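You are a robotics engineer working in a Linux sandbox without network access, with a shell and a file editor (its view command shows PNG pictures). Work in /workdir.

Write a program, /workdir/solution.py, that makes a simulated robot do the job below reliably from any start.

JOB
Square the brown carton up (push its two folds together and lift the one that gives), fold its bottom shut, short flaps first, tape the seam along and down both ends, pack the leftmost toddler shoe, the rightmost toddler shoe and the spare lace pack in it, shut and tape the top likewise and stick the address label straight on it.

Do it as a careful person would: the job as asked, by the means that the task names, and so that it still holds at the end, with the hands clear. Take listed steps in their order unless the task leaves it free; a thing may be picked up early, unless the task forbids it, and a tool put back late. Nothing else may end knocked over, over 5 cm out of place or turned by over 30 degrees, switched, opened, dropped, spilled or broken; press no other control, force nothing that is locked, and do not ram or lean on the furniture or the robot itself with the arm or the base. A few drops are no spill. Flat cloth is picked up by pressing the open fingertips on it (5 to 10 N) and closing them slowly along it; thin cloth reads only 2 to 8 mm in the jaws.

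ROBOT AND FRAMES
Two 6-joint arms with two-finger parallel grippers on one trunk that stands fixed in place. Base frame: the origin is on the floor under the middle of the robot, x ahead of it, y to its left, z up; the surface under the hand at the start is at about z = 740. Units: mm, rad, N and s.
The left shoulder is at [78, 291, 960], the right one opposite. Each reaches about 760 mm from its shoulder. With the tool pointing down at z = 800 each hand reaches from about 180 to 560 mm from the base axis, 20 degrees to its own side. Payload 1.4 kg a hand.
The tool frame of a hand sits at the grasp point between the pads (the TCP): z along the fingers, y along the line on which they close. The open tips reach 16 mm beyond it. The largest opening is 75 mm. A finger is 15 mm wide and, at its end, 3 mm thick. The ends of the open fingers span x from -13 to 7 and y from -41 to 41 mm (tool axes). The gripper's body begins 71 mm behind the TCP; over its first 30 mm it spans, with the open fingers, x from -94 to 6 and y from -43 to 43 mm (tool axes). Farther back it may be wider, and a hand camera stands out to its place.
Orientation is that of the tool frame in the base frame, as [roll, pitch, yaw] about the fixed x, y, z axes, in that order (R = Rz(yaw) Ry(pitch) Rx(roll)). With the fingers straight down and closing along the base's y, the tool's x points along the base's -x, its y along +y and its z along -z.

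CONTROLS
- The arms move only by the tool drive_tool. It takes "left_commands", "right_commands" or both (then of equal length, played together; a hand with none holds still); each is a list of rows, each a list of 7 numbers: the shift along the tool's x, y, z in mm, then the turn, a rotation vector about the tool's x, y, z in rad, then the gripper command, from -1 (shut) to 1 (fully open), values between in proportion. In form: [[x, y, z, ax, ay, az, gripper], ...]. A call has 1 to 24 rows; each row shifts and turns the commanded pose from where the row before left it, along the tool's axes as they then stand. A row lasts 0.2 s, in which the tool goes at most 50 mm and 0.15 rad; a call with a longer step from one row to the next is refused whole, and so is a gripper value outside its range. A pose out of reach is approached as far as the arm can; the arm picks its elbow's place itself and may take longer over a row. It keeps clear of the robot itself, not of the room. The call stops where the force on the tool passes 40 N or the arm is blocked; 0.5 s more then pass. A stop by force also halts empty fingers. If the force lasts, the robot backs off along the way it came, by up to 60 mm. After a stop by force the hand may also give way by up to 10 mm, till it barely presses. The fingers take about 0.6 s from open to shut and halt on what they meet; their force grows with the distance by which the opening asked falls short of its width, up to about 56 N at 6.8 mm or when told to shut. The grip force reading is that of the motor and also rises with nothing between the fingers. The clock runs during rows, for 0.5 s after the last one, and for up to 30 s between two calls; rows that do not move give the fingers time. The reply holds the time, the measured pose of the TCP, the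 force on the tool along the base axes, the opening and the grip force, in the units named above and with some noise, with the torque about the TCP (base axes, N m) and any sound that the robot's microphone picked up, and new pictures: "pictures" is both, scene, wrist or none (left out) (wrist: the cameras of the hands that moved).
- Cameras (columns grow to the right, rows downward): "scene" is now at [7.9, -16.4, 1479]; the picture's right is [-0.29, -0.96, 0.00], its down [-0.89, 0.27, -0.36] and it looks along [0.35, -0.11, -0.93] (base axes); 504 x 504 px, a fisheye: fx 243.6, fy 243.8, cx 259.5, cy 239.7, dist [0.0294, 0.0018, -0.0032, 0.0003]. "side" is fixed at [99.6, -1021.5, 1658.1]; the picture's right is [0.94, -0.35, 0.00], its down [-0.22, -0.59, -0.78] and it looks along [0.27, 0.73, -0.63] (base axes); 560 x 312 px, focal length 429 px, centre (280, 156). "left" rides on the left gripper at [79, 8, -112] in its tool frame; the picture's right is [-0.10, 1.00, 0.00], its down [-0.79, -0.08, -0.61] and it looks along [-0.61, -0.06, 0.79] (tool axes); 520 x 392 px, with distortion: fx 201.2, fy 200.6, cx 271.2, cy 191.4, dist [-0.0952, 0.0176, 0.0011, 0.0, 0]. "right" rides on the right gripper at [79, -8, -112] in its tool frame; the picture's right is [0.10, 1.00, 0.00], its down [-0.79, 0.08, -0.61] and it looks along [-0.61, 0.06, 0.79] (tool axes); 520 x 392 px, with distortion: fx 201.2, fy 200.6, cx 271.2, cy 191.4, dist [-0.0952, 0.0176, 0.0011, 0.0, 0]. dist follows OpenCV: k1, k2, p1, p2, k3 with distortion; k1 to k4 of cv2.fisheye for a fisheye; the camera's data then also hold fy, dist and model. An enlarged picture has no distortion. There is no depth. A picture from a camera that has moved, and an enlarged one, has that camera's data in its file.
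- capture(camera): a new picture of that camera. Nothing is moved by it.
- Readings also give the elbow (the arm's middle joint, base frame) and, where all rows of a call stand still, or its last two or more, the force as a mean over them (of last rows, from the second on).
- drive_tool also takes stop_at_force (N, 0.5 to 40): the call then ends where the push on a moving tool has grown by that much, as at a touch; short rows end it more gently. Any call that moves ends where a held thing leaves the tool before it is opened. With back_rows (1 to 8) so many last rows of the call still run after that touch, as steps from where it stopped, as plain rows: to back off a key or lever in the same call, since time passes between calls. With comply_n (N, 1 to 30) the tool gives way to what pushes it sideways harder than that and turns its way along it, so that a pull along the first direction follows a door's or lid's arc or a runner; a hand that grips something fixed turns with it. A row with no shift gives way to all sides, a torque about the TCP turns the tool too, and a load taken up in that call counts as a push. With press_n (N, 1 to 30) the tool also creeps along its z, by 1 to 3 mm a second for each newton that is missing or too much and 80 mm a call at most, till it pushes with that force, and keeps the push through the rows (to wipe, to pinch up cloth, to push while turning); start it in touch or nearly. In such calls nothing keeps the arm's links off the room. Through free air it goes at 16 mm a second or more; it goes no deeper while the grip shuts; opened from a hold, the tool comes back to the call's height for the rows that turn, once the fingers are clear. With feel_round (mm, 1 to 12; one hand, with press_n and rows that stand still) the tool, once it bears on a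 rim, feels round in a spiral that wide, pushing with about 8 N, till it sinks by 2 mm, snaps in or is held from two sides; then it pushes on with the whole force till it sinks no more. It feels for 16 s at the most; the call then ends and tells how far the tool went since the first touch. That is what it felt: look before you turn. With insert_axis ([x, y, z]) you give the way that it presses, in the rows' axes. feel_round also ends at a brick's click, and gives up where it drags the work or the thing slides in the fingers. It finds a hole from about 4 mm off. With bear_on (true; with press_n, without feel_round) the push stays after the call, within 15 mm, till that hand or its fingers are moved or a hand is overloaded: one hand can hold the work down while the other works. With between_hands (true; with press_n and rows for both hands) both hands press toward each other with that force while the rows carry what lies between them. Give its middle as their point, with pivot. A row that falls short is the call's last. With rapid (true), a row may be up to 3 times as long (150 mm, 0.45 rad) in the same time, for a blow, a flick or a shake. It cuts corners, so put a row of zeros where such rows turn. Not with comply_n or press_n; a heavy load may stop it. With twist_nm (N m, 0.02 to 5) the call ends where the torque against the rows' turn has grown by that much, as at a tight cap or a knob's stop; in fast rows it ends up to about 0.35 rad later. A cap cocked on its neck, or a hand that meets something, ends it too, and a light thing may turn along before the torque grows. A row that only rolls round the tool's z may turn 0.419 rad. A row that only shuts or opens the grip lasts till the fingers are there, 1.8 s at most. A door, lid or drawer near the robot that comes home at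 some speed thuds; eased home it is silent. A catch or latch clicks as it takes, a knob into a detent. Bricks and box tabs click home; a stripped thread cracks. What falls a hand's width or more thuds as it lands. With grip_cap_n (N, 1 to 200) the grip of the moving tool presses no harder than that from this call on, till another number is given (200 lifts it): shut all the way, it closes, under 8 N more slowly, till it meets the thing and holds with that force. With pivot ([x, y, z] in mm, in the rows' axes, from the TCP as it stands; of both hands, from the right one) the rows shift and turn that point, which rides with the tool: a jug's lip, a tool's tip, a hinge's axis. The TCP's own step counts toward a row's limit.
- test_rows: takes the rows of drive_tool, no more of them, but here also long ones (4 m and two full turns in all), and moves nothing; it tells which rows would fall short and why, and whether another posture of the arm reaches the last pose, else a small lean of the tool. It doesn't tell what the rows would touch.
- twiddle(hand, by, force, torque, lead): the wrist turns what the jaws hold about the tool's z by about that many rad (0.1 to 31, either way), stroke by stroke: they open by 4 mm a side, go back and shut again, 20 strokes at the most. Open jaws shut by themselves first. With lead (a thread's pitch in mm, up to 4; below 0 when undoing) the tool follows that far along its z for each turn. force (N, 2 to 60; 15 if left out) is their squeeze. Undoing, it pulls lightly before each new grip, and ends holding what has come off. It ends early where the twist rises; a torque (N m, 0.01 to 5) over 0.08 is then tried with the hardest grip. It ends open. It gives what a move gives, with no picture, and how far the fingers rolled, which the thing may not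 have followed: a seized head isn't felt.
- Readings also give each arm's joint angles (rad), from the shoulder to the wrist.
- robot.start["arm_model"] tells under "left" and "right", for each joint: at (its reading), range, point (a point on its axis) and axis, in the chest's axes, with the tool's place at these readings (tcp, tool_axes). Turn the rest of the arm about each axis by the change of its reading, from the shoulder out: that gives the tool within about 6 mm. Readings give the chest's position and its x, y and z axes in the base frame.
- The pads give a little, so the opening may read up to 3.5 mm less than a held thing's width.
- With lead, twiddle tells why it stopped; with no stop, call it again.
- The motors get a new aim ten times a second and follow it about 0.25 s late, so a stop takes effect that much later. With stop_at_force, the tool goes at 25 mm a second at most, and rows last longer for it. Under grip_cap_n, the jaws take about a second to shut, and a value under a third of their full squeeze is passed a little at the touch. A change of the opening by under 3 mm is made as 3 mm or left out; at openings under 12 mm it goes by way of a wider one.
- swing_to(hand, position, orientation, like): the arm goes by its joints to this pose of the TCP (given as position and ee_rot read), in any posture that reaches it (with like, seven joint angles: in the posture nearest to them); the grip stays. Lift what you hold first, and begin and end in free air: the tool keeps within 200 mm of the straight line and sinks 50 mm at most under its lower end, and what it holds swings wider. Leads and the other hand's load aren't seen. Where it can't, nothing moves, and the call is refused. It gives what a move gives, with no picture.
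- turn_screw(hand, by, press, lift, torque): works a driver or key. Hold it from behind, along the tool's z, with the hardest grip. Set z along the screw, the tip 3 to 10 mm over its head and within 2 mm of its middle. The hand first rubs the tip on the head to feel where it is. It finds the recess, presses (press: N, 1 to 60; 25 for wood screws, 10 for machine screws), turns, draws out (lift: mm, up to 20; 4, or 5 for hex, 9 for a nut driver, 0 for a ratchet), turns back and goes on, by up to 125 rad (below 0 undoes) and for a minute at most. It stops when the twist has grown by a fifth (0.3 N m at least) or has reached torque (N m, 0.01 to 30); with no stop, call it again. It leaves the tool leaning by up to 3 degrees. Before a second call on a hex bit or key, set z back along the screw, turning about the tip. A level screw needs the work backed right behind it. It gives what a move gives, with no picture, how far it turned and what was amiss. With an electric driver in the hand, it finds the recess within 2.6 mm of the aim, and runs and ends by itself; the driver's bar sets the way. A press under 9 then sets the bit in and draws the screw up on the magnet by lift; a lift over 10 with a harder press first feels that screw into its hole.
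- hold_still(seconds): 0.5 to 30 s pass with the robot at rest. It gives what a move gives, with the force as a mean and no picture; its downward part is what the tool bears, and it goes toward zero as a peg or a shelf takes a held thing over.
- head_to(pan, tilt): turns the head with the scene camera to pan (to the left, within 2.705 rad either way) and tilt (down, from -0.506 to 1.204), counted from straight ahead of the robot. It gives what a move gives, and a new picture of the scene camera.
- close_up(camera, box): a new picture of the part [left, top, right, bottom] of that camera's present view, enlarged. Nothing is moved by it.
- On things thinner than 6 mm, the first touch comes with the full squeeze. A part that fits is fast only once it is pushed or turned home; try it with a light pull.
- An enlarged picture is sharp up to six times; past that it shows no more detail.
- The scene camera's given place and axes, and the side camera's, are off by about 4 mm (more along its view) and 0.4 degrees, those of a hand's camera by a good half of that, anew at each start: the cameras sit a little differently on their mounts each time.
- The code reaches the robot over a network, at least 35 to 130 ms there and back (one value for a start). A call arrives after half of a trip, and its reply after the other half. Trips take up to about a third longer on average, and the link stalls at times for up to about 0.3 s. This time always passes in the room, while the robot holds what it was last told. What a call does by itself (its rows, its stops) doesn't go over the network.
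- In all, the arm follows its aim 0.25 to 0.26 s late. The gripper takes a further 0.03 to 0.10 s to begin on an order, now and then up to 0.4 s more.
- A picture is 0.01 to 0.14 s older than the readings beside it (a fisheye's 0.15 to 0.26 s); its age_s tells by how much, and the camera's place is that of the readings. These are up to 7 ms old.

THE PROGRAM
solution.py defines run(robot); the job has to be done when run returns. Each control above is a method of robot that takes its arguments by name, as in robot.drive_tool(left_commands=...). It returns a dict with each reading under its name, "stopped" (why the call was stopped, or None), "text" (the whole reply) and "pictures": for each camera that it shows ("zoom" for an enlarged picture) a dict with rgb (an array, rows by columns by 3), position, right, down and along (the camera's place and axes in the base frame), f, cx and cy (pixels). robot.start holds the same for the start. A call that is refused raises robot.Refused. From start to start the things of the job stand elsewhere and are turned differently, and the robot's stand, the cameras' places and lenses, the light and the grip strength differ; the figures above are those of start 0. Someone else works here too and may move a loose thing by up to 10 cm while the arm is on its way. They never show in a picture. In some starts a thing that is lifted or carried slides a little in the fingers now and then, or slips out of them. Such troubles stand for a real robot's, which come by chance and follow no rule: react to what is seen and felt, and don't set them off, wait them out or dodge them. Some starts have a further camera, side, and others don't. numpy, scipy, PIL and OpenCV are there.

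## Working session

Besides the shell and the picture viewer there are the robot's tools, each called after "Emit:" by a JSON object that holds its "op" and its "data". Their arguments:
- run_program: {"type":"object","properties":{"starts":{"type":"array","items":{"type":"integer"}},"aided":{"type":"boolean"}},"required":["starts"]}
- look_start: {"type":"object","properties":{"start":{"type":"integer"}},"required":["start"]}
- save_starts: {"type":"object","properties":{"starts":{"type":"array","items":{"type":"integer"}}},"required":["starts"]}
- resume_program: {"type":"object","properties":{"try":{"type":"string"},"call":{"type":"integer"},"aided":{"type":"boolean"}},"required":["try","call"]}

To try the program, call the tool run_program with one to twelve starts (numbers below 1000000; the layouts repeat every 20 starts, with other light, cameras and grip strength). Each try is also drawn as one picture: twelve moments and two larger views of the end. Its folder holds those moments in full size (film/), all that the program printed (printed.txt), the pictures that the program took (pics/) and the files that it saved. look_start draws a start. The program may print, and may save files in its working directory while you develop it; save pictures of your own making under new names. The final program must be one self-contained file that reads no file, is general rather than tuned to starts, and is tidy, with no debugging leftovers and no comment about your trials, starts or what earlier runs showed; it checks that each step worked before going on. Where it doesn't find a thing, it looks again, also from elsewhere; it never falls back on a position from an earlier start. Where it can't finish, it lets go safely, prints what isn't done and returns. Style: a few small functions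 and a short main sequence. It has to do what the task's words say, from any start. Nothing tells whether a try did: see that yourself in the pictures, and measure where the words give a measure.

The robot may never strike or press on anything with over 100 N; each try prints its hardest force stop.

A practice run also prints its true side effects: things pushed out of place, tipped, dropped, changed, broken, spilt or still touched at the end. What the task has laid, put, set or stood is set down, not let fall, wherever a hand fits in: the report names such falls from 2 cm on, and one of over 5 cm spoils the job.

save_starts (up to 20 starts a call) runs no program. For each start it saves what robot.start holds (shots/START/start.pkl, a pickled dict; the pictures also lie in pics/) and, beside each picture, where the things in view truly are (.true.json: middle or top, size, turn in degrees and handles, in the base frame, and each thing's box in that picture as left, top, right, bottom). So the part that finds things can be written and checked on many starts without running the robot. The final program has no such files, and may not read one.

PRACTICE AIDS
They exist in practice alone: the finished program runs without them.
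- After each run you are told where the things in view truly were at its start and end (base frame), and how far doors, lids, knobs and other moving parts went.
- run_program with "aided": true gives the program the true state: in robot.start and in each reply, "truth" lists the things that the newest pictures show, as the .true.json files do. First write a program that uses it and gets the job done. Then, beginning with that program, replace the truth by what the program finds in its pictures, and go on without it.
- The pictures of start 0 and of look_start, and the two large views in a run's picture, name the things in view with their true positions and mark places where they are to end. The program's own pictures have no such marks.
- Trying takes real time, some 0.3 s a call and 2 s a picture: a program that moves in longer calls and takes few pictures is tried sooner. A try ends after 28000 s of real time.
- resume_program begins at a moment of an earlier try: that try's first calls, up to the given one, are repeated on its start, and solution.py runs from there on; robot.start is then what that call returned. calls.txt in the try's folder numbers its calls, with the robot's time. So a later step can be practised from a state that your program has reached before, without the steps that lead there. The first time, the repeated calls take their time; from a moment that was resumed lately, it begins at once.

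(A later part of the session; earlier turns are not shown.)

View /workdir/v/a.png

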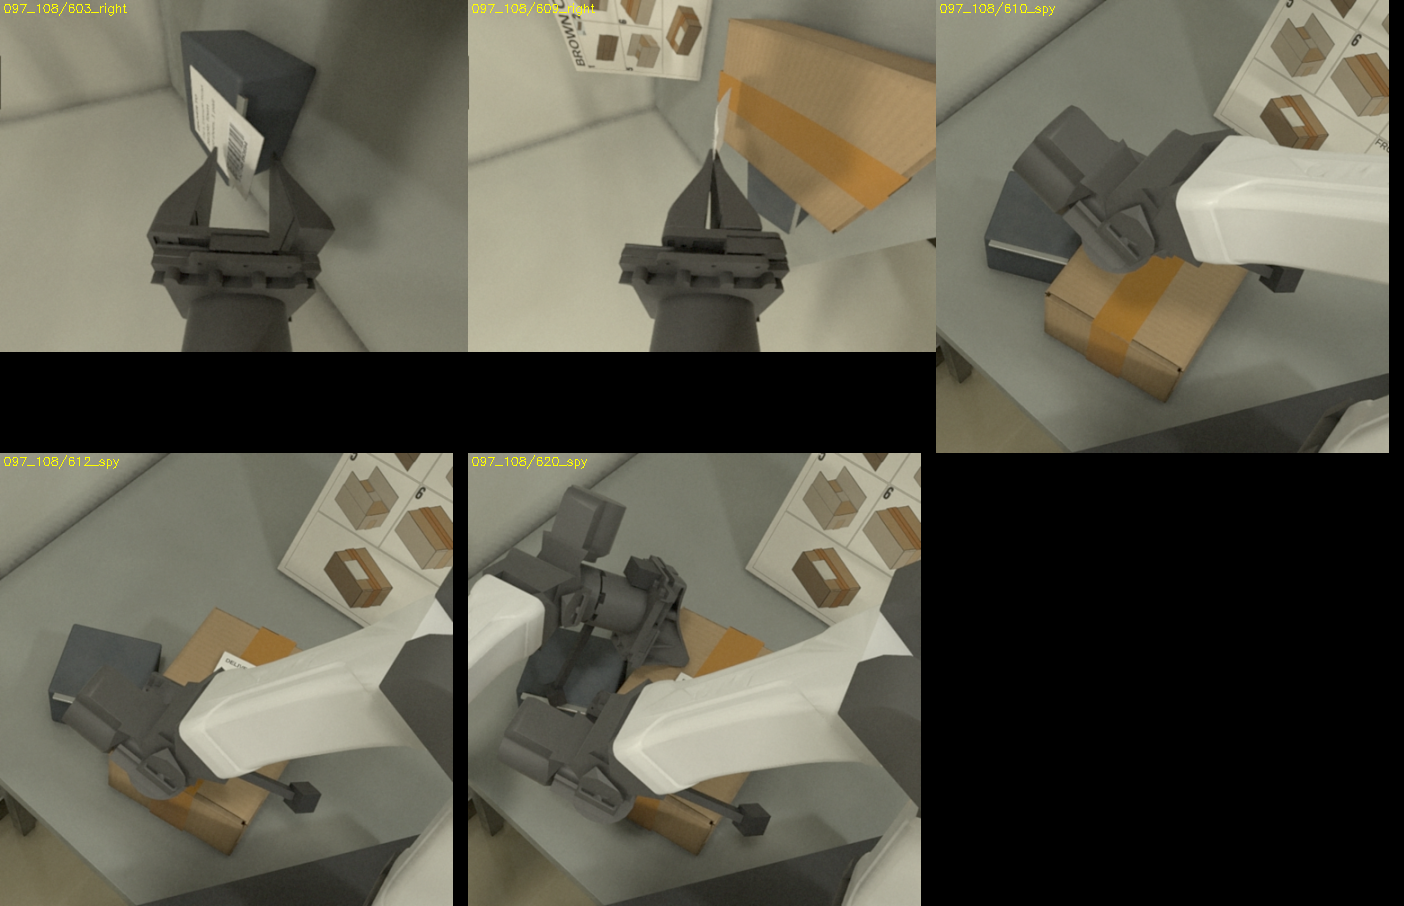

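```bash
cd /workdir; ls; wc -l sol/*.py; cat sol/a_base.py
```

```text
dev
looks
pics
runs
shots
sol
solution.py
start0
tools
v
  354 sol/a_base.py
  398 sol/b_see.py
  185 sol/c_flat.py
  305 sol/d_box.py
  195 sol/e_tape.py
   69 sol/f_pack.py
   87 sol/g_label.py
   71 sol/h_run.py
 1664 total
"""Set up, tape, pack, shut and label a carton with two arms. Units: mm, N, degrees (joints in rad)."""
import re
from collections import namedtuple
from contextlib import suppress

import cv2
import numpy as np
from scipy.ndimage import correlate
from scipy.optimize import least_squares, minimize
from scipy.spatial.transform import Rotation

TABLE = 740.0
X, Y, Z = np.eye(3)
NIL = np.zeros(3)
TIP = np.array([-3.0, 0.0, 13.0])    # middle of the shut fingertips, tool axes

# The tool's point `at` is to be at `point` and push with `push` there; jaw is the opening (None: as it is).
Goal = namedtuple("Goal", "point turn jaw push at", defaults=(None, NIL, TIP))


class Trouble(Exception):
    """A step did not work."""


# ---------------------------------------------------------------- geometry

def vec(*values):
    return np.array(values, float)


def unit(v):
    return v / np.linalg.norm(v)


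def sin(deg):
    return np.sin(np.radians(deg))


def cos(deg):
    return np.cos(np.radians(deg))


def heading(deg):
    return vec(cos(deg), sin(deg), 0)


def bearing(v):
    return np.degrees(np.arctan2(v[1], v[0]))


def wrap(deg, period=360):
    return (deg + period / 2) % period - period / 2


def spin(axis, deg):
    """Matrix of a turn about a unit axis."""
    k = np.array([[0, -axis[2], axis[1]], [axis[2], 0, -axis[0]], [-axis[1], axis[0], 0]])
    return np.eye(3) + sin(deg) * k + (1 - cos(deg)) * k @ k


def turn_between(one, other):
    return Rotation.from_matrix(one.T @ other).as_rotvec()


def tool(fingers, camera):
    """Tool axes from the way that the fingers point and the side that the camera is on."""
    z = unit(fingers)
    x = unit(camera - z * (camera @ z))
    return np.c_[x, np.cross(z, x), z]


def slant(toward, deg):
    """Straight down, swung by deg toward a level direction."""
    return toward * sin(deg) - Z * cos(deg)


class Frame:
    """An upright frame: its origin and the heading of its x axis."""

    def __init__(self, x, y, z, deg):
        self.origin, self.deg, self.turn = vec(x, y, z), deg, spin(Z, deg)

    def at(self, points):
        return self.origin + np.asarray(points) @ self.turn.T

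    def local(self, points):
        return (points - self.origin) @ self.turn

    def moved(self, *by):
        return Frame(*self.at(by), self.deg)

    def toward(self, other, part):
        return Frame(*self.origin + (other.origin - self.origin) * part, self.deg + (other.deg - self.deg) * part)

    def apart(self, other):
        """About how far the corners of a carton go from one frame to the other."""
        return np.hypot(*(other.origin - self.origin)[:2]) + 2.5 * abs(other.deg - self.deg)

    def goal(self, point, turn, jaw=None, push=NIL, at=TIP):
        return Goal(self.at(point), self.turn @ turn, jaw, self.turn @ push, at)


def grid(*axes):
    return np.stack(np.meshgrid(*axes, indexing="ij"), -1).reshape(-1, len(axes)).astype(float)


def patch(x0, x1, y0, y1, z=0):
    """Points all over a level rectangle."""
    return grid(np.linspace(x0, x1, 2 + int(x1 - x0) // 25), np.linspace(y0, y1, 2 + int(y1 - y0) // 25), [z])


# ---------------------------------------------------------------- arms

SIDE = {"left": 1, "right": -1}
SHOULDER = {"left": vec(60, 300, 960), "right": vec(60, -300, 960)}
UPPER_ARM, FOREARM, FOREARM_BEND, WRIST = 264.0, np.hypot(245, 60), np.arctan2(60, 245), 74.0
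WRIST_TO_TCP = vec(44, 0, 166.3)
HAND_CORNERS = np.r_[[vec(79, 0, -114)], grid([-90, 2], [-39, 39], [-86])]     # the camera and the gripper's body
PLATE_CORNER = vec(165, 430, 860)
WALLS = []        # frames of the walls that have been seen; the room lies to the right of their x axes
HANGING = np.diag([-1.0, 1.0, -1.0])
LOW = vec(-2.58, -1.53, 0.40, -1.53, 0.04, -2.05)
HIGH = vec(3.01, 2.05, 3.05, 1.53, 3.10, 2.05)
STIFFNESS = vec(80, 80, 80, 10, 10, 10)               # N m / rad
FRICTION = vec(5, 10, 9, 7, 7, 6) / 1000              # how far a moving joint trails its command
FLAWLESS = np.zeros(11)       # an arm's flaws: what its joint readings are off by, and the shift and tilt of its foot


def foot(hand, flaws):
    """Where an arm's first joint is, and how it is tilted."""
    return SHOULDER[hand] + flaws[6:9], spin(X, flaws[9]) @ spin(Y, flaws[10])


def forward(hand, q, flaws=FLAWLESS):
    """TCP, tool axes, and a point and the direction of each joint's axis."""
    k, d, (base, tilt) = SIDE[hand], np.degrees(q) + flaws[:6], foot(hand, flaws)
    swivel = tilt @ spin(Z, -k * d[0])
    shoulder = base + swivel @ (20 * X)
    elbow = shoulder + swivel @ spin(Y, d[1]) @ (UPPER_ARM * Z)
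    knuckle = elbow + swivel @ spin(Y, d[1] + d[2] - 90) @ vec(245, 0, 60)
    pitched = swivel @ spin(Y, d[1] + d[2] + d[3] - 180)
    wrist = knuckle - pitched @ (WRIST * Z)
    yawed = pitched @ spin(X, k * (d[4] - 90))
    turn = yawed @ spin(Z, k * d[5]) @ HANGING
    points = np.array([base, shoulder, elbow, knuckle, wrist, wrist])
    axes = np.array([-k * tilt[:, 2], swivel[:, 1], swivel[:, 1], swivel[:, 1], k * pitched[:, 0], k * yawed[:, 2]])
    return wrist + turn @ WRIST_TO_TCP, turn, points, axes


def inverse(hand, tcp, turn, flaws=FLAWLESS):
    """Joint angles for a pose, whatever their ranges; too far out, the elbow comes out straight."""
    base, tilt = foot(hand, flaws)
    k, wrist = SIDE[hand], (tcp - turn @ WRIST_TO_TCP - base) @ tilt
    swivel = bearing(wrist)
    m = spin(Z, -swivel) @ tilt.T @ turn @ HANGING
    pitch = np.arctan2(m[0, 2], m[2, 2])
    out, up = np.hypot(*wrist[:2]) - 20 + WRIST * np.sin(pitch), wrist[2] + WRIST * np.cos(pitch)
    span = np.clip(np.hypot(out, up), 20, UPPER_ARM + FOREARM - 1e-3)
    lift = np.arctan2(out, up) - np.arccos((UPPER_ARM**2 + span**2 - FOREARM**2) / (2 * UPPER_ARM * span))
    elbow = np.pi + FOREARM_BEND - np.arccos((UPPER_ARM**2 + FOREARM**2 - span**2) / (2 * UPPER_ARM * FOREARM))
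    return vec(-k * np.radians(swivel), lift, elbow, wrap(pitch - lift - elbow + np.pi, 2 * np.pi),
               np.pi / 2 - k * np.arcsin(np.clip(m[1, 2], -1, 1)), k * np.arctan2(m[1, 0], m[1, 1])) - np.radians(flaws[:6])


def overlaps(tcp, turn, points):
    """By how much an arm comes too near to the head's mast, the plate that it stands on, and the walls."""
    links = np.r_[np.linspace(points[2], points[3], 5), points[4:5]]
    balls, radii = np.r_[points[2:5], tcp + HAND_CORNERS @ turn.T], vec(80, 55, 52, 33, 17, 17, 17, 17)
    beyond = np.c_[balls[:, 0], abs(balls[:, 1]), balls[:, 2]] - PLATE_CORNER
    gaps = np.linalg.norm(beyond.clip(0), axis=1) + beyond.max(1).clip(None, 0) - radii
    return vec(101 - np.hypot(links[:, 0] + 35, links[:, 1]).min(), -gaps.min(),
               *[(wall.local(balls)[:, 1] + radii).max() for wall in WALLS]).clip(0)


def posture(hand, goal, flaws=FLAWLESS):
    """Joint angles for a goal; near a limit the tool leans about its point as little as needed."""
    q, low, high = inverse(hand, goal.point - goal.turn @ goal.at, goal.turn, flaws), LOW + 0.06, HIGH - 0.06
    if (q > low).all() and (q < high).all() and not overlaps(*forward(hand, q, flaws)[:3]).any():
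        return q

    def miss(q):
        tcp, turn, points, _ = forward(hand, q, flaws)
        return np.r_[tcp + turn @ goal.at - goal.point, 15 * turn_between(goal.turn, turn), overlaps(tcp, turn, points) / 3]
    fit = least_squares(miss, np.clip(q, low + 0.05, high - 0.05), bounds=(low, high), xtol=1e-5)
    if np.linalg.norm(fit.fun[:3]) > 8:
        raise Trouble(f"the {hand} hand can't reach {goal.point.round()}")
    return fit.x


def lean(hand, goal):
    """By how many degrees the tool has to lean to get to a goal."""
    try:
        return np.degrees(np.linalg.norm(turn_between(goal.turn, forward(hand, posture(hand, goal))[1])))
    except Trouble:
        return 180


def jacobian(hand, q, at):
    """Metres that the tool's point `at` moves for each rad of each joint."""
    tcp, turn, points, axes = forward(hand, q)
    return np.cross(axes, tcp + turn @ at - points).T / 1000


class Arm:
    """What one soft arm has been told, and what it takes to make it land or push where it should."""

    def __init__(self, hand, reading):
        self.hand, self.flaws = hand, FLAWLESS
        self.read(reading)
        self.jaw = np.clip(self.opening, 0, 75)
        self.load = (NIL, 0.0)        # where a held thing's weight acts (tool axes), and how much
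        self.source = None            # the goal at which it was taken
        self.restart()

    def read(self, reply):
        turn = Rotation.from_euler("xyz", reply[self.hand + "_ee_rot"]).as_matrix()
        self.angles = inverse(self.hand, vec(*reply[self.hand + "_position"]), turn)
        self.tcp, self.turn = forward(self.hand, self.angles, self.flaws)[:2]
        self.opening, self.joints = reply[self.hand + "_grip_width"], reply[self.hand + "_joint angles"]

    def restart(self):
        self.goal = Goal(self.place(), self.turn)
        self.wish = self.told = self.angles
        self.rub, self.trim = np.zeros(6), NIL

    def place(self, at=TIP):
        return self.tcp + self.turn @ at

    def miss(self):
        return self.goal.point - self.place(self.goal.at)

    def aim(self, goal):
        """Joint command for a goal: its posture, plus what the push, the load and the friction take."""
        q = posture(self.hand, goal, self.flaws)
        torque = jacobian(self.hand, q, goal.at).T @ (goal.push + self.trim)
        torque += jacobian(self.hand, q, self.load[0]).T @ (Z * self.load[1])
        wish = q + torque / STIFFNESS
        self.rub = np.clip(self.rub + (wish - self.wish) / 0.006, -1, 1)
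        self.goal, self.wish, self.jaw = goal, wish, self.jaw if goal.jaw is None else goal.jaw
        return np.clip(wish + self.rub * FRICTION, LOW + 0.01, HIGH - 0.01)

    def line_to(self, goal, count):
        """Goals on the straight way to a goal, turned as the joints would have it."""
        start, end = posture(self.hand, self.goal, self.flaws), posture(self.hand, goal, self.flaws)
        tcp, turn = forward(self.hand, start, self.flaws)[:2]
        return [goal._replace(point=point, turn=forward(self.hand, q, self.flaws)[1]) for point, q in
                zip(np.linspace(tcp + turn @ goal.at, goal.point, count + 1), np.linspace(start, end, count + 1))][1:-1] + [goal]

    def rows_to(self, q, count):
        poses = [forward(self.hand, self.told + (q - self.told) * i / count)[:2] for i in range(count + 1)]
        return [[*(r0.T @ (p1 - p0)), *turn_between(r0, r1), self.jaw / 37.5 - 1]
                for (p0, r0), (p1, r1) in zip(poses, poses[1:])]

    def strain(self):
        """The force that the arm spends on top of the goal's push, by how far it is off."""
        j = jacobian(self.hand, self.angles, self.goal.at)
        return self.trim + np.linalg.solve(j / STIFFNESS @ j.T, self.miss() / 1000)

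    def learn(self, most):
        trim = 0.25 * self.trim + 0.75 * self.strain()
        self.trim = trim * min(1, most / (np.linalg.norm(trim) + 1e-9))


class Arms:
    def __init__(self, robot):
        self.robot = robot
        self.left, self.right = Arm("left", robot.start), Arm("right", robot.start)
        self.heard, self.astray = "", set()

    def __getitem__(self, hand):
        return getattr(self, hand)

    def call(self, name, **arguments):
        try:
            reply = getattr(self.robot, name)(**arguments)
        except self.robot.Refused as refusal:
            raise Trouble(f"{name} was refused: {refusal}")
        if "left_position" in reply:
            self.left.read(reply)
            self.right.read(reply)
        return reply

    def drive(self, rows, **options):
        self.heard = ""
        for first in range(0, len(next(iter(rows.values()))), 24):
            commands = {f"{hand}_commands": np.array(r[first:first + 24]).tolist() for hand, r in rows.items()}
            reply = self.call("drive_tool", pictures="none", **commands, **options)
            self.heard += reply["text"].partition("heard:")[2]
            short = [float(mm) for mm in re.findall(r"short by ([\d.]+) mm", reply["text"])]
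            if reply["stopped"] or short:
                self.astray |= rows.keys()
            if reply["stopped"] or sum(short) > 12:
                for hand in rows:
                    self[hand].restart()
                raise Trouble(reply["stopped"] or "an arm fell short")

    def regain(self):
        """Rows count from the last command, so an arm that fell short of one is given it anew."""
        while self.astray:
            arm = self[self.astray.pop()]
            tcp, turn = forward(arm.hand, arm.told)[:2]
            self.call("swing_to", hand=arm.hand, position=tcp.tolist(), like=list(arm.joints),
                      orientation=Rotation.from_matrix(turn).as_euler("xyz").tolist())

    def move(self, *steps, speed=30, wait=0, trim=0):
        """Go through steps, each {hand: Goal}, at speed mm a row. With trim, what was missed at the end
        is made up for in the following moves, by so many newtons at most."""
        hands = [hand for hand in SIDE if any(hand in step for step in steps)]
        rows = {hand: [] for hand in hands}
        for hand in hands if not trim else ():
            self[hand].trim = NIL
        for step in steps:
            aims = {h: self[h].aim(step[h]) if h in step else self[h].told for h in hands}
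            count = 1
            while True:
                part = np.array([self[h].rows_to(aims[h], count) for h in hands])
                over = max(np.linalg.norm(part[..., :3], axis=2).max() / speed,
                           np.linalg.norm(part[..., 3:6], axis=2).max() / min(0.145, 0.03 + speed / 250))
                if over <= 1:
                    break
                count = max(count + 1, int(count * over))
            for hand, more in zip(hands, part):
                rows[hand] += more.tolist()
                self[hand].told = aims[hand]
        for hand in hands:
            rows[hand] += [[0] * 6 + rows[hand][-1][6:]] * wait
        self.drive(rows)
        for hand in hands if trim else ():
            self[hand].learn(trim)

    def travel(self, step, speed=45):
        """Go a long way in free air."""
        lines = {hand: self[hand].line_to(goal, 7) for hand, goal in step.items()}
        self.move(*[dict(zip(lines, goals)) for goals in zip(*lines.values())], speed=speed)

    def settle(self, step, speed=20, within=2.5):
        """Go to a step in free air and correct the landing."""
        for hand in step:
            self[hand].trim = NIL
        for _ in range(3):
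            self.move(step, speed=speed, trim=4)
            if all(np.linalg.norm(self[hand].miss()) < within for hand in step):
                break

    def shift(self, speed=20, **by):
        """Shift hands from their last goals, and stop pushing."""
        self.move({h: self[h].goal._replace(point=self[h].goal.point + d, push=NIL) for h, d in by.items()},
                  speed=speed)

    def grip(self, hand, jaw, most=200):
        """Open or shut the jaws where the hand is, and tell the opening."""
        self[hand].jaw = jaw
        self.drive({hand: [[0] * 6 + [jaw / 37.5 - 1]] * 3}, grip_cap_n=most)
        return self[hand].opening
```

```bash
cd /workdir; cat sol/g_label.py sol/h_run.py; cat dev/harness.py dev/full.py dev/stub.py
```

```text
# ---------------------------------------------------------------- the label
# The label's frame is at its middle, with x from its free end toward the feeder.

Hold = namedtuple("Hold", "hand skew pitch")
HOLDS = [Hold(hand, skew, pitch) for hand, skews in (("left", (0, -15, 15, 30)), ("right", (15, 30, 45)))
         for pitch in (15, 24, 34) for skew in skews]


def at_label(label, hold, x, up, jaw=None):
    turn = spin(Y, hold.pitch) @ tool(heading(hold.skew), heading(hold.skew - 90))
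    return {hold.hand: label.goal(vec(x, 0, up), turn, jaw, NIL, vec(-3, 0, 16))}


def label_hold(box, label):
    """The first way to take the label that is within reach and clear of the carton."""
    def fault(hold):
        goals = [at_label(label, hold, x, 0)[hold.hand] for x in (-25, -90)]
        worst = max(lean(hold.hand, goal) for goal in goals)
        for goal in goals:
            corners = goal.point + (np.r_[HAND_CORNERS, [-WRIST_TO_TCP]] - goal.at) @ goal.turn.T
            worst += max(0, 45 - (abs(box.local(corners)) - [124, 89, TOP]).max(1).min()) / 2
        return max(worst, 4)
    return min(HOLDS, key=fault)


def take_label(arms, eyes, box):
    """Pinch the label's free end and draw it off the feeder."""
    label = look_for(arms, eyes, LABEL).moved(0, 0, 77)
    hold = label_hold(box, label)
    print("  ", hold)
    arms.travel(at_label(label, hold, -110, 120, 46))
    arms.settle(at_label(label, hold, -85, 0))
    arms.settle(at_label(label, hold, -28, 0), speed=8)
    spy(hold.hand)
    arms.grip(hold.hand, 0)
    arms.move(*[at_label(label, hold, x, up) for x, up in ((-43, 5), (-68, 14), (-118, 45), (-138, 130))], speed=8)
    return hold


def presser(top, hand, x, up, press=0):
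    """A fingertip on top of the carton."""
    y, turn = (0, aslant(-12, 18, -120)) if hand == "right" else (56, aslant(42, -52, 140))
    return {hand: top.goal(vec(x, y, 3 + up), turn, 0, -press * Z)}


def stick_label(arms, eyes):
    """Let the hanging end touch down, lay the rest after it, and hold it down while the finger comes off."""
    box = eyes.carton(SHUT)
    hold = take_label(arms, eyes, box)._replace(pitch=38)
    top, other = box.moved(0, -42, TOP), "right" if hold.hand == "left" else "left"
    arms.travel(at_label(top, hold, 0, 135), 20)
    arms.settle(at_label(top, hold, 0, 105), speed=10)
    spy(hold.hand)
    spy("label")
    arms.move(*[at_label(top, hold, x, up) for x, up in ((0, 70), (-10, 50), (-18, 30), (-24, 14))], speed=6)
    spy("label")
    arms.travel(presser(top, other, 45, 110))
    arms.settle(presser(top, other, 38, 30))
    arms.move(presser(top, other, 38, 0), presser(top, other, 38, 0, 8), speed=6)
    arms.move(at_label(top, hold, -26, 20, 14), speed=4, wait=2)
    arms.move(at_label(top, hold, -45, 20), at_label(top, hold, -90, 28), speed=5)
    spy("label")
    arms.move(at_label(top.moved(0, 50 * SIDE[hold.hand], 0), hold, -100, 70))
    arms.move(presser(top, other, 38, 0), presser(top, other, 38, 25), speed=8)
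    rest_hands(arms)
    spy("label")
    stuck_label(eyes)


def stuck_label(eyes):
    for label in eyes.find(STUCK, eyes.carton().origin, 90):
        return label
    raise Trouble("the label isn't on the carton")


def press_label(arms, eyes):
    """Dab the label down all over; a stroke would drag the carton along."""
    label = stuck_label(eyes).moved(0, 0, 2 * TOP)
    arms.travel(presser(label, "right", 40, 60))
    for x, y in grid([40, 0, -40], [-22, 0, 22]):
        arms.move(*[presser(label.moved(0, y, 0), "right", x, up, press)
                    for up, press in ((18, 0), (0, 0), (0, 5), (0, 0), (18, 0))], speed=10)
    rest_hands(arms)
    spy("label")
    if abs(wrap(stuck_label(eyes).deg - eyes.box.deg, 180)) > 10:
        raise Trouble("the label is askew")

# ---------------------------------------------------------------- the job

STEPS = [
    ("find the things", look_round),
    ("calibrate the left arm", calibrate, "left"),
    ("calibrate the right arm", calibrate, "right"),
    ("square the carton up", square_up),
    ("stand it bottom up", stand_up),
    ("fold the left bottom flap", fold_left_flap),
    ("fold the right bottom flap", fold_right_flap),
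    ("fold the back bottom flap", roll_flap, Y),
    ("fold the front bottom flap", roll_flap, -Y),
    ("tape the bottom", tape),
    ("turn the carton on its end", turn_on_end),
    ("turn it on its bottom", turn_on_bottom),
    ("pack the leftmost shoe", pack, SHOE, 45, 36),
    ("pack the rightmost shoe", pack, SHOE, 45, -36),
    ("pack the lace pack", pack, PACK, 72, 0, 42),
    ("fold the left top flap", fold_left_flap),
    ("fold the right top flap", fold_right_flap),
    ("fold the back top flap", roll_flap, Y, True),
    ("fold the front top flap", roll_flap, -Y),
    ("tape the top", tape),
    ("stick the label on", stick_label),
    ("press the label down", press_label),
]


def let_go(arms):
    """Put back what is carried, let go of the rest and draw the hands away."""
    for arm in (arms.left, arms.right):
        arm.goal = Goal(arm.place(), arm.turn)
        if arm.source and arm.opening > 12 > arm.jaw:
            arms.shift(15, **{arm.hand: Z * max(0, TABLE + 250 - arm.tcp[2])})
            put_back(arms, arm.hand)
        else:
            arm.load = NIL, 0
            arms.shift(10, **{arm.hand: NIL})
            arms.grip(arm.hand, min(75, arm.opening + 25))
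            arms.shift(15, **{arm.hand: 20 * Z - 50 * arm.turn[:, 2]})
            rest_hands(arms, [arm.hand])
    rest_hands(arms)


def attempt(arms, eyes, step, *arguments):
    for tries_left in (2, 1, 0):
        try:
            return step(arms, eyes, *arguments)
        except Trouble as trouble:
            print("Trouble:", trouble)
            spy("box")
            for _ in range(3):
                with suppress(Trouble):
                    let_go(arms)
                    break
            if not tries_left:
                raise


def run(robot):
    arms = Arms(robot)
    eyes = Eyes(arms)
    for done, (_, *step) in enumerate(STEPS):
        try:
            attempt(arms, eyes, *step)
        except Trouble:
            print("Not done:", "; ".join(name for name, *_ in STEPS[done:]))
            return
    print("The carton is packed, taped and labelled.")
"dev only: loads sol/*.py into one namespace, adds checkpoints and truth eyes"
import sys,glob,pickle,json,os,types
sys.path.insert(0,'/workdir/dev'); sys.path.insert(0,'/workdir/tools')
import numpy as np
np.set_printoptions(precision=1,suppress=True,linewidth=200)
S=types.ModuleType('S'); sys.modules['S']=S
for f in sorted(glob.glob('/workdir/sol/*.py')): exec(compile(open(f).read(),f,'exec'),S.__dict__)
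from S import *
import cv2
LAY=pickle.load(open('/workdir/looks/layouts.pkl','rb'))
def things(k):
    L=LAY[k]; fl=Frame(*L['flat'][0][:2],740,L['flat'][0][2]); R=[('shoe',s,(54,143,63)) for s in L['shoes']]+[('pack',L['pack'][0],(75,45,28))]
    R+=[('gun',L['gun'][0] if L['gun'] else (*fl.at(vec(365,177,0))[:2],fl.deg+180),(307,125,58))]
    l=L['label'][0]; R+=[('feeder',(*(vec(*l[:2],0)+27*heading(l[2]+90))[:2],l[2]),(120,118,75))]
    lf=[o for o in L['other'] if 'leaflet' in o[0]]
    if lf: R+=[('leaflet',lf[0][1],(420,193,265))]
    elif k in(0,2,4,5,7,8,11,17): R+=[('leaflet',(*fl.at(vec(0,429,0))[:2],fl.deg),(420,193,265))]
    return R
class Tap:
    "counts calls, keeps checkpoints"
    def __init__(s,robot): s.r=robot; s.start=robot.start; s.Refused=robot.Refused; s.n=0; s.last=robot.start; s.truth=robot.start.get('truth')
    def __getattr__(s,name):
        def f(**k):
            r=getattr(s.r,name)(**k); s.n+=1
            if 'left_position' in r: s.last=r
            if 'truth' in r: s.truth=r['truth']
            if r.get('pictures'): s.pic=r
            if name=='drive_tool':
                x=[l for l in r['text'].split('\n') if l and not l.startswith(('time','left_','right_','chest','head pan','left joints','right joints'))]
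                if x and x[0].replace(', rip','')!='heard: rip': print('   !',s.n,' '.join(x)[:150])
            return r
        return f
def slack(hand, goal):
    q = inverse(hand, goal.point - goal.turn @ goal.at, goal.turn)
    return min((q - LOW).min(), (HIGH - q).min())
def key(r): return np.r_[r['time'],r['left_position'],r['right_position']]
class Dev:
    def __init__(s,robot,Eyes=None):
        s.tap=Tap(robot); s.arms=Arms(s.tap); s.eyes=(Eyes or TruthEyes)(s.arms); s.v={}
        if robot.start['time']>0:
            for f in sorted(glob.glob('/workdir/runs/*/ck_*.pkl'),key=os.path.getmtime)[::-1]:
                with open(f,'rb') as h:
                    k=pickle.load(h); d=key(robot.start)-k
                    if -.1<d[0]<9 and abs(d[1:]).max()<3:
                        s.tap.n,s.arms.left,s.arms.right,e,s.v=pickle.load(h); s.eyes.__dict__.update(e); print('resumed',f[9:]); break
            else: raise SystemExit('no checkpoint')
    def mark(s,name):
        with open(f'ck_{name}.pkl','wb') as h:
            pickle.dump(key(s.tap.last),h); pickle.dump((s.tap.n,s.arms.left,s.arms.right,{k:v for k,v in s.eyes.__dict__.items() if k not in('arms','r')},s.v),h)
        print('== %s: call %d t%d'%(name,s.tap.n,s.tap.last['time']))
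    def show(s,tag=''):
        print('  ',tag,*['| %s miss%s w%.0f'%(h[0],s.arms[h].miss().round().astype(int),s.arms[h].opening) for h in SIDE])
    def zoom(s,cam,P,half):
        from cam import Cam
        try: c=Cam(s.tap.capture(camera=cam)['pictures'][cam])
        except s.tap.Refused: cam='scene'; c=Cam(s.tap.capture(camera=cam)['pictures'][cam])
        u,v=c.project(np.array(P,float)); H,W=c.rgb.shape[:2]; a=half;b=half*H/W
        u=np.clip(u,a,W-a);v=np.clip(v,b,H-b)
        return s.tap.close_up(camera=cam,box=[int(x) for x in(u-a,v-b,u+a,v+b)])
def show(F): return '(%.0f,%.0f,%.0f,%.0f)'%(*F.origin,F.deg)
class TruthEyes:
    def __init__(s,arms): s.arms=arms; s.k=None
    def layout(s,k):
        s.k=k; m=np.ones((300,400),'uint8')
        for n,p,sz in things(k):
            P=Frame(*p[:2],0,p[2]).at(np.array([(i*sz[0]/2,j*sz[1]/2,0) for i,j in((1,1),(1,-1),(-1,-1),(-1,1))]))
            if n=='gun': P=Frame(*p[:2],0,p[2]).at(np.c_[[(-153,-30),(-153,-5),(-20,-5),(-10,45),(35,63),(80,45),(95,0),(135,-20),(153,-45),(150,-62),(90,-62),(-20,-32)],np.zeros(12)])
            cv2.fillPoly(m,[((P[:,1::-1]+[1000,200])/4).round().astype('int32')],0)
        s.map=4*(cv2.distanceTransform(m,cv2.DIST_L2,5)-cv2.distanceTransform(1-m,cv2.DIST_L2,5))
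    def room(s,P): i=((P[...,:2]+[200,1000])/4).round().astype(int); return s.map[i[...,0],i[...,1]].min(-1)
    def zoom(s,P,half):
        u,v=np.clip(s.head.pixels(P),half,504-half)
        return s.arms.robot.close_up(camera='scene',box=[int(x) for x in(u-half,v-half,u+half,v+half)])
    def keep(s,tag,r,**more):
        pickle.dump(dict(pic=next(iter(r['pictures'].values())),truth=r['truth'],arms={h:(s.arms[h].tcp,s.arms[h].turn,s.arms[h].opening) for h in SIDE},**more),open('d_%03d_%s.pkl'%(s.arms.robot.n,tag),'wb'))
    def truth(s,P=None,half=90):
        s.r=s.zoom(P,half) if P is not None else s.arms.robot.capture(camera='scene')
        s.T=s.r['truth']; return {t['name']:t for t in s.T}
    def survey(s):
        s.head=Picture(s.arms.call('head_to',pan=-.3,tilt=1.1)['pictures']['scene']); f=s.flat()
        s.layout(int(np.argmin([f.apart(Frame(*L['flat'][0][:2],740,L['flat'][0][2])) for L in LAY])))
        for P in((520,180),(520,-200),(300,-520)): s.keep('survey',s.zoom(vec(*P,740),100))
    def flat(s):
        T=s.truth(); T.update(s.truth(vec(350,-180,740),110)); w,k=[(T['brown carton %s wall'%n],k) for n,k in(('right',-120),('left',120),('back',-85)) if 'brown carton %s wall'%n in T][0]
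        a=np.cross(Z,w['axis']); a*=-np.sign(a[1]); f=Frame(*(vec(*w['centre'])+k*a)[:2],740,bearing(a)); print('   flat',show(f)); s.keep('flat',s.r,frame=(*f.origin,f.deg)); return f
    def carton(s,guess=None):
        T=s.truth(guess.origin if guess else vec(330,-220,828),90); C={}; A=[]; B=[]
        g=lambda n:T.get('brown carton'+n)
        ax=[vec(*g(' %s wall'%n)['axis']) for n in('right','back','left') if g(' %s wall'%n)]
        ax=unit(np.mean(ax,0)) if ax else -X if guess is None else Z*np.sign(guess.origin[2]-830)
        for n,L,k,h in(('front',A,1,51),('right',B,1,46.6),('back',A,-1,51),('left',B,-1,46.6)):
            w=g('' if n=='front' else ' %s wall'%n)
            for e,sg in(('bottom',1),('top',-1)):
                f=g(' %s %s flap'%(n,e))
                if f: L.append(-k*sg*vec(*f['axis'])); C[n]=vec(*f['pivot'])-sg*h*ax
            if w:
                C[n]=vec(*w['centre'])
                if 'pivot' in w and not L: L.append(k*unit(C[n]-w['pivot']))
        if not C: print('   box hidden'); return guess
        a=unit(C['right']-C['left']) if 'left' in C and 'right' in C else unit(np.mean(A,0)) if A else np.cross(ax,np.mean(B,0))
        b=unit(C['back']-C['front']) if 'back' in C and 'front' in C else unit(np.mean(B,0)) if B else np.cross(a,ax)
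        c=np.mean([C[n]-o for n,o in(('right',120*a),('left',-120*a),('back',85*b),('front',-85*b)) if n in C],0); F=Frame(*c,wrap(bearing(a)+55,180)-55)
        s.now={''.join(w[0] for w in n.split()[2:]):t['now'] for n,t in sorted(T.items()) if 'now' in t and 'carton' in n}
        s.keep('box',s.r,c=c,a=a,b=b,ax=ax)
        print('   box',show(F),'th%.0f'%np.degrees(np.arccos(a@b)),' '.join('%s%.0f'%(k[:2],v) for k,v in s.now.items() if abs(v)>2.5 and k[1]!='w')); return F
    def roller(s):
        g=s.truth(s.arms.right.place(in_hand(vec(60,-10,20))),60).get('red tape gun'); c,h=vec(*g['centre']),vec(*g['handles'][0]); G=s.arms.right.turn@GUN_GRASP.T; u=unit(h-c); v=unit(np.cross(G[:,2],u)); u0=unit(vec(-93.3,-17.4,0))
        p=c+u*(ROLLER@u0)+v*(ROLLER@np.cross(Z,u0)); s.keep('roller',s.r,p=p)
        return p
def truly(r):
    T={t['name']:t for t in r.arms.robot.capture(camera='scene').get('truth',[])}; g=T.get('red tape gun')
    if not g: return ''
    c,h=vec(*g['centre']),vec(*g['handles'][0]); A=r.arms.right; G=A.turn@GUN_GRASP.T; u=unit(h-c); v=unit(np.cross(G[:,2],u)); u0=unit(vec(-93.3,-17.4,0)); p=c+u*(ROLLER@u0)+v*(ROLLER@np.cross(Z,u0))
    e=np.degrees(np.cross(G@u0,u))@G
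    return '| true %d %d %d dh %d %d %d rot %.1f %.1f'%(*r.box.local(p).round(),*((h-A.place(in_hand(vec(-93.3,-17.4,0))))@G).round(),e[1],e[2])
S.truly=lambda r:''
from harness import *
import time
from t_carton import loadpic
NAMES={'shoe':('toddler shoe',90),'lace pack':('spare lace pack',0),'label':('address label',90),'tape gun':('red tape gun',0)}
def true_box(truth,z):
    T={t['name']:t for t in truth or []}; C={}; A=[]; B=[]
    g=lambda n:T.get('brown carton'+n)
    ax=[vec(*g(' %s wall'%n)['axis']) for n in('right','back','left') if g(' %s wall'%n)]
    ax=unit(np.mean(ax,0)) if ax else -X if z==ON_SIDE else Z*np.sign(z-830)
    for n,L,k,h in(('front',A,1,51),('right',B,1,46.6),('back',A,-1,51),('left',B,-1,46.6)):
        w=g('' if n=='front' else ' %s wall'%n)
        for e,sg in(('bottom',1),('top',-1)):
            f=g(' %s %s flap'%(n,e))
            if f: L.append(-k*sg*vec(*f['axis'])); C[n]=vec(*f['pivot'])-sg*h*ax
        if w:
            C[n]=vec(*w['centre'])
            if 'pivot' in w and not L: L.append(k*unit(C[n]-w['pivot']))
    if not C or not(A or B): return None
    a=unit(C['right']-C['left']) if 'left' in C and 'right' in C else unit(np.mean(A,0)) if A else np.cross(np.mean(B,0),ax)
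    b=unit(C['back']-C['front']) if 'back' in C and 'front' in C else unit(np.mean(B,0)) if B else np.cross(ax,a)
    c=np.mean([C[n]-o for n,o in(('right',121*a),('left',-121*a),('back',86*b),('front',-86*b)) if n in C],0)
    now={''.join(w[0] for w in n.split()[2:4]):t['now'] for n,t in sorted(T.items()) if 'now' in t and 'flap' in n}
    return dict(c=c,a=a,b=b,ax=ax,now=now)
def box_text(t): return '(%.0f,%.0f,%.0f,%.0f) th%.0f '%(*t['c'],wrap(bearing(t['a'])+60,180)-60,np.degrees(np.arccos(t['a']@t['b'])))+' '.join('%s%.0f'%kv for kv in t['now'].items() if abs(kv[1])>3.5)
class Dev2(Dev):
    def __init__(s,robot):
        s.tap=Tap(robot); s.arms=Arms(s.tap); s.v={}; S.seen=s.seen; S.spy=s.spy; s.said=None
        if robot.start['time']==0: s.eyes=Eyes(s.arms); return
        s.eyes=Eyes.__new__(Eyes); s.eyes.arms=s.arms; s.eyes.tables={h:[Picture(loadpic('/workdir/runs/093_start23/pics/000_%s.png'%h)).table_colour(MAP[105:205, 90:240])]*7 for h in SIDE}
        for f in sorted(glob.glob('/workdir/runs/*/ck_*.pkl'),key=os.path.getmtime)[::-1]:
            with open(f,'rb') as h:
                d=key(robot.start)-pickle.load(h)
                if -3<d[0]<9 and abs(d[1:]).max()<4:
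                    s.tap.n,s.arms.left,s.arms.right,e,s.v=pickle.load(h); s.eyes.__dict__.update(e); print('resumed',f[14:]); return
        raise SystemExit('no checkpoint')
    def keep(s,tag,**more):
        r=s.tap.pic
        pickle.dump(dict(pic=next(iter(r['pictures'].values())),truth=r.get('truth'),arms={h:(s.arms[h].tcp,s.arms[h].turn,s.arms[h].opening) for h in SIDE},**more),open('d_%03d_%s.pkl'%(s.tap.n,tag.replace(' ','')),'wb'))
    def seen(s,name,p,F,score,match):
        T=s.tap.pic.get('truth') or []; q='' if score>.7 and match>(.8 if name=='carton' else .65) else ' q%.2f/%.2f'%(score,match); cam=next(iter(s.tap.pic['pictures']))[0]
        if name=='carton':
            t=true_box(T,F.origin[2]); s.keep('box',**(t or {}))
            if not t: print('   box?',show(F),F.flaps.round(),q); return
            e=-F.local(t['c'])[:2]; da=wrap(F.deg-bearing(t['a']),180); txt=box_text(t)+(' ERR %s %.0f'%(e.round(),da) if abs(e).max()>6 or abs(da)>2 else '')+q
            if txt!=s.said: print('   box',txt)
            s.said=txt
        elif name=='near': s.keep('near'); print('   near',F.round(),'%.2f'%match)
        elif name=='roller':
            g=[t for t in T if t['name']=='red tape gun']; A=s.arms.right; G=A.turn@GUN_GRASP.T; r=F
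            if g:
                c,h=vec(*g[0]['centre']),vec(*g[0]['handles'][0]); u=unit(h-c); v=unit(np.cross(G[:,2],u)); u0=unit(vec(-93.3,-17.4,0)); r=c+u*(ROLLER@u0)+v*(ROLLER@np.cross(Z,u0))
            s.keep('roller',p=r); print('   roller off %.0f err %.0f m%.2f'%((F-A.place(in_hand(ROLLER)))@G[:,2],(F-r)@G[:,2],match))
        else:
            s.keep(name,F=(*F.origin,F.deg)); n,o=NAMES.get(name,(None,0)); L=[t for t in T if t['name']==n]
            if not L: q and print('  ',cam,name,show(F),q); return
            t=min(L,key=lambda t:np.hypot(*F.local(vec(*t['centre']))[:2])); e=vec(*-F.local(vec(*t['centre']))[:2],wrap(F.deg-t['yaw']-o,180))
            if cam!='z' or q or abs(e).max()>10: print('  ',cam,name,'err',e.round(),q)
    def spy(s,tag):
        if tag in('left','right'): s.tap.capture(camera=tag); s.keep(tag); return
        if not s.eyes.box: return
        s.eyes.look(s.eyes.box.origin+30*Z,75); T=s.tap.pic.get('truth'); t=true_box(T,s.eyes.box.origin[2]); s.keep('spy',**(t or {}))
        if not t: return
        if tag=='packed':
            F=Frame(*t['c'],wrap(bearing(t['a'])+60,180)-60); print('    in box',[(*F.local(vec(*x['centre'])).round().astype(int).tolist(),x['tilt']) for x in T if x['name'] in('toddler shoe','spare lace pack')])
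        elif tag=='turn': print('    > c',t['c'].round(),'phi %.0f'%np.degrees(np.arctan2(-t['a'][2],t['a']@heading(-50))),'b %.0f'%(57*t['b'][2]))
        elif tag=='label':
            F=Frame(*t['c'],wrap(bearing(t['a'])+60,180)-60); print('    label',[(*F.local(vec(*x['centre'])).round().astype(int).tolist(),round(wrap(x['yaw']+90-F.deg,180)),x['tilt'],x['foot_top_z']) for x in T if x['name']=='address label'])
        else: print('    >',box_text(t))
def go(robot,until=99,tries=1):
    d=go1(robot,until,tries); d.eyes.box and d.spy('end'); return d
def go1(robot,until=99,tries=1):
    d=Dev2(robot)
    for i in range(d.v.get('next',0),min(len(STEPS),until+1)):
        try: STEPS[i][1](d.arms,d.eyes,*STEPS[i][2:]) if tries==1 else attempt(d.arms,d.eyes,*STEPS[i][1:])
        except Trouble as t: print('TROUBLE',t); return d
        d.v['next']=i+1; d.mark('%d%s'%(i,STEPS[i][1].__name__))
    return d
import builtins,harness
def print(*a,**k):
    if a and str(a[0]).lower().startswith(('trouble','not done')): builtins.print(*a)
    with open('log.txt','a') as f: builtins.print(*a,file=f)
def hush(): S.print=harness.print=print; S.log=lambda *a:print('#',*a)
if 'solution.py' not in os.listdir('.') or os.getcwd()=='/workdir': print=builtins.print
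else: hush()
import sys; sys.path.insert(0,'/workdir/dev')
from full import *
def run(robot): go(robot,tries=3)
```

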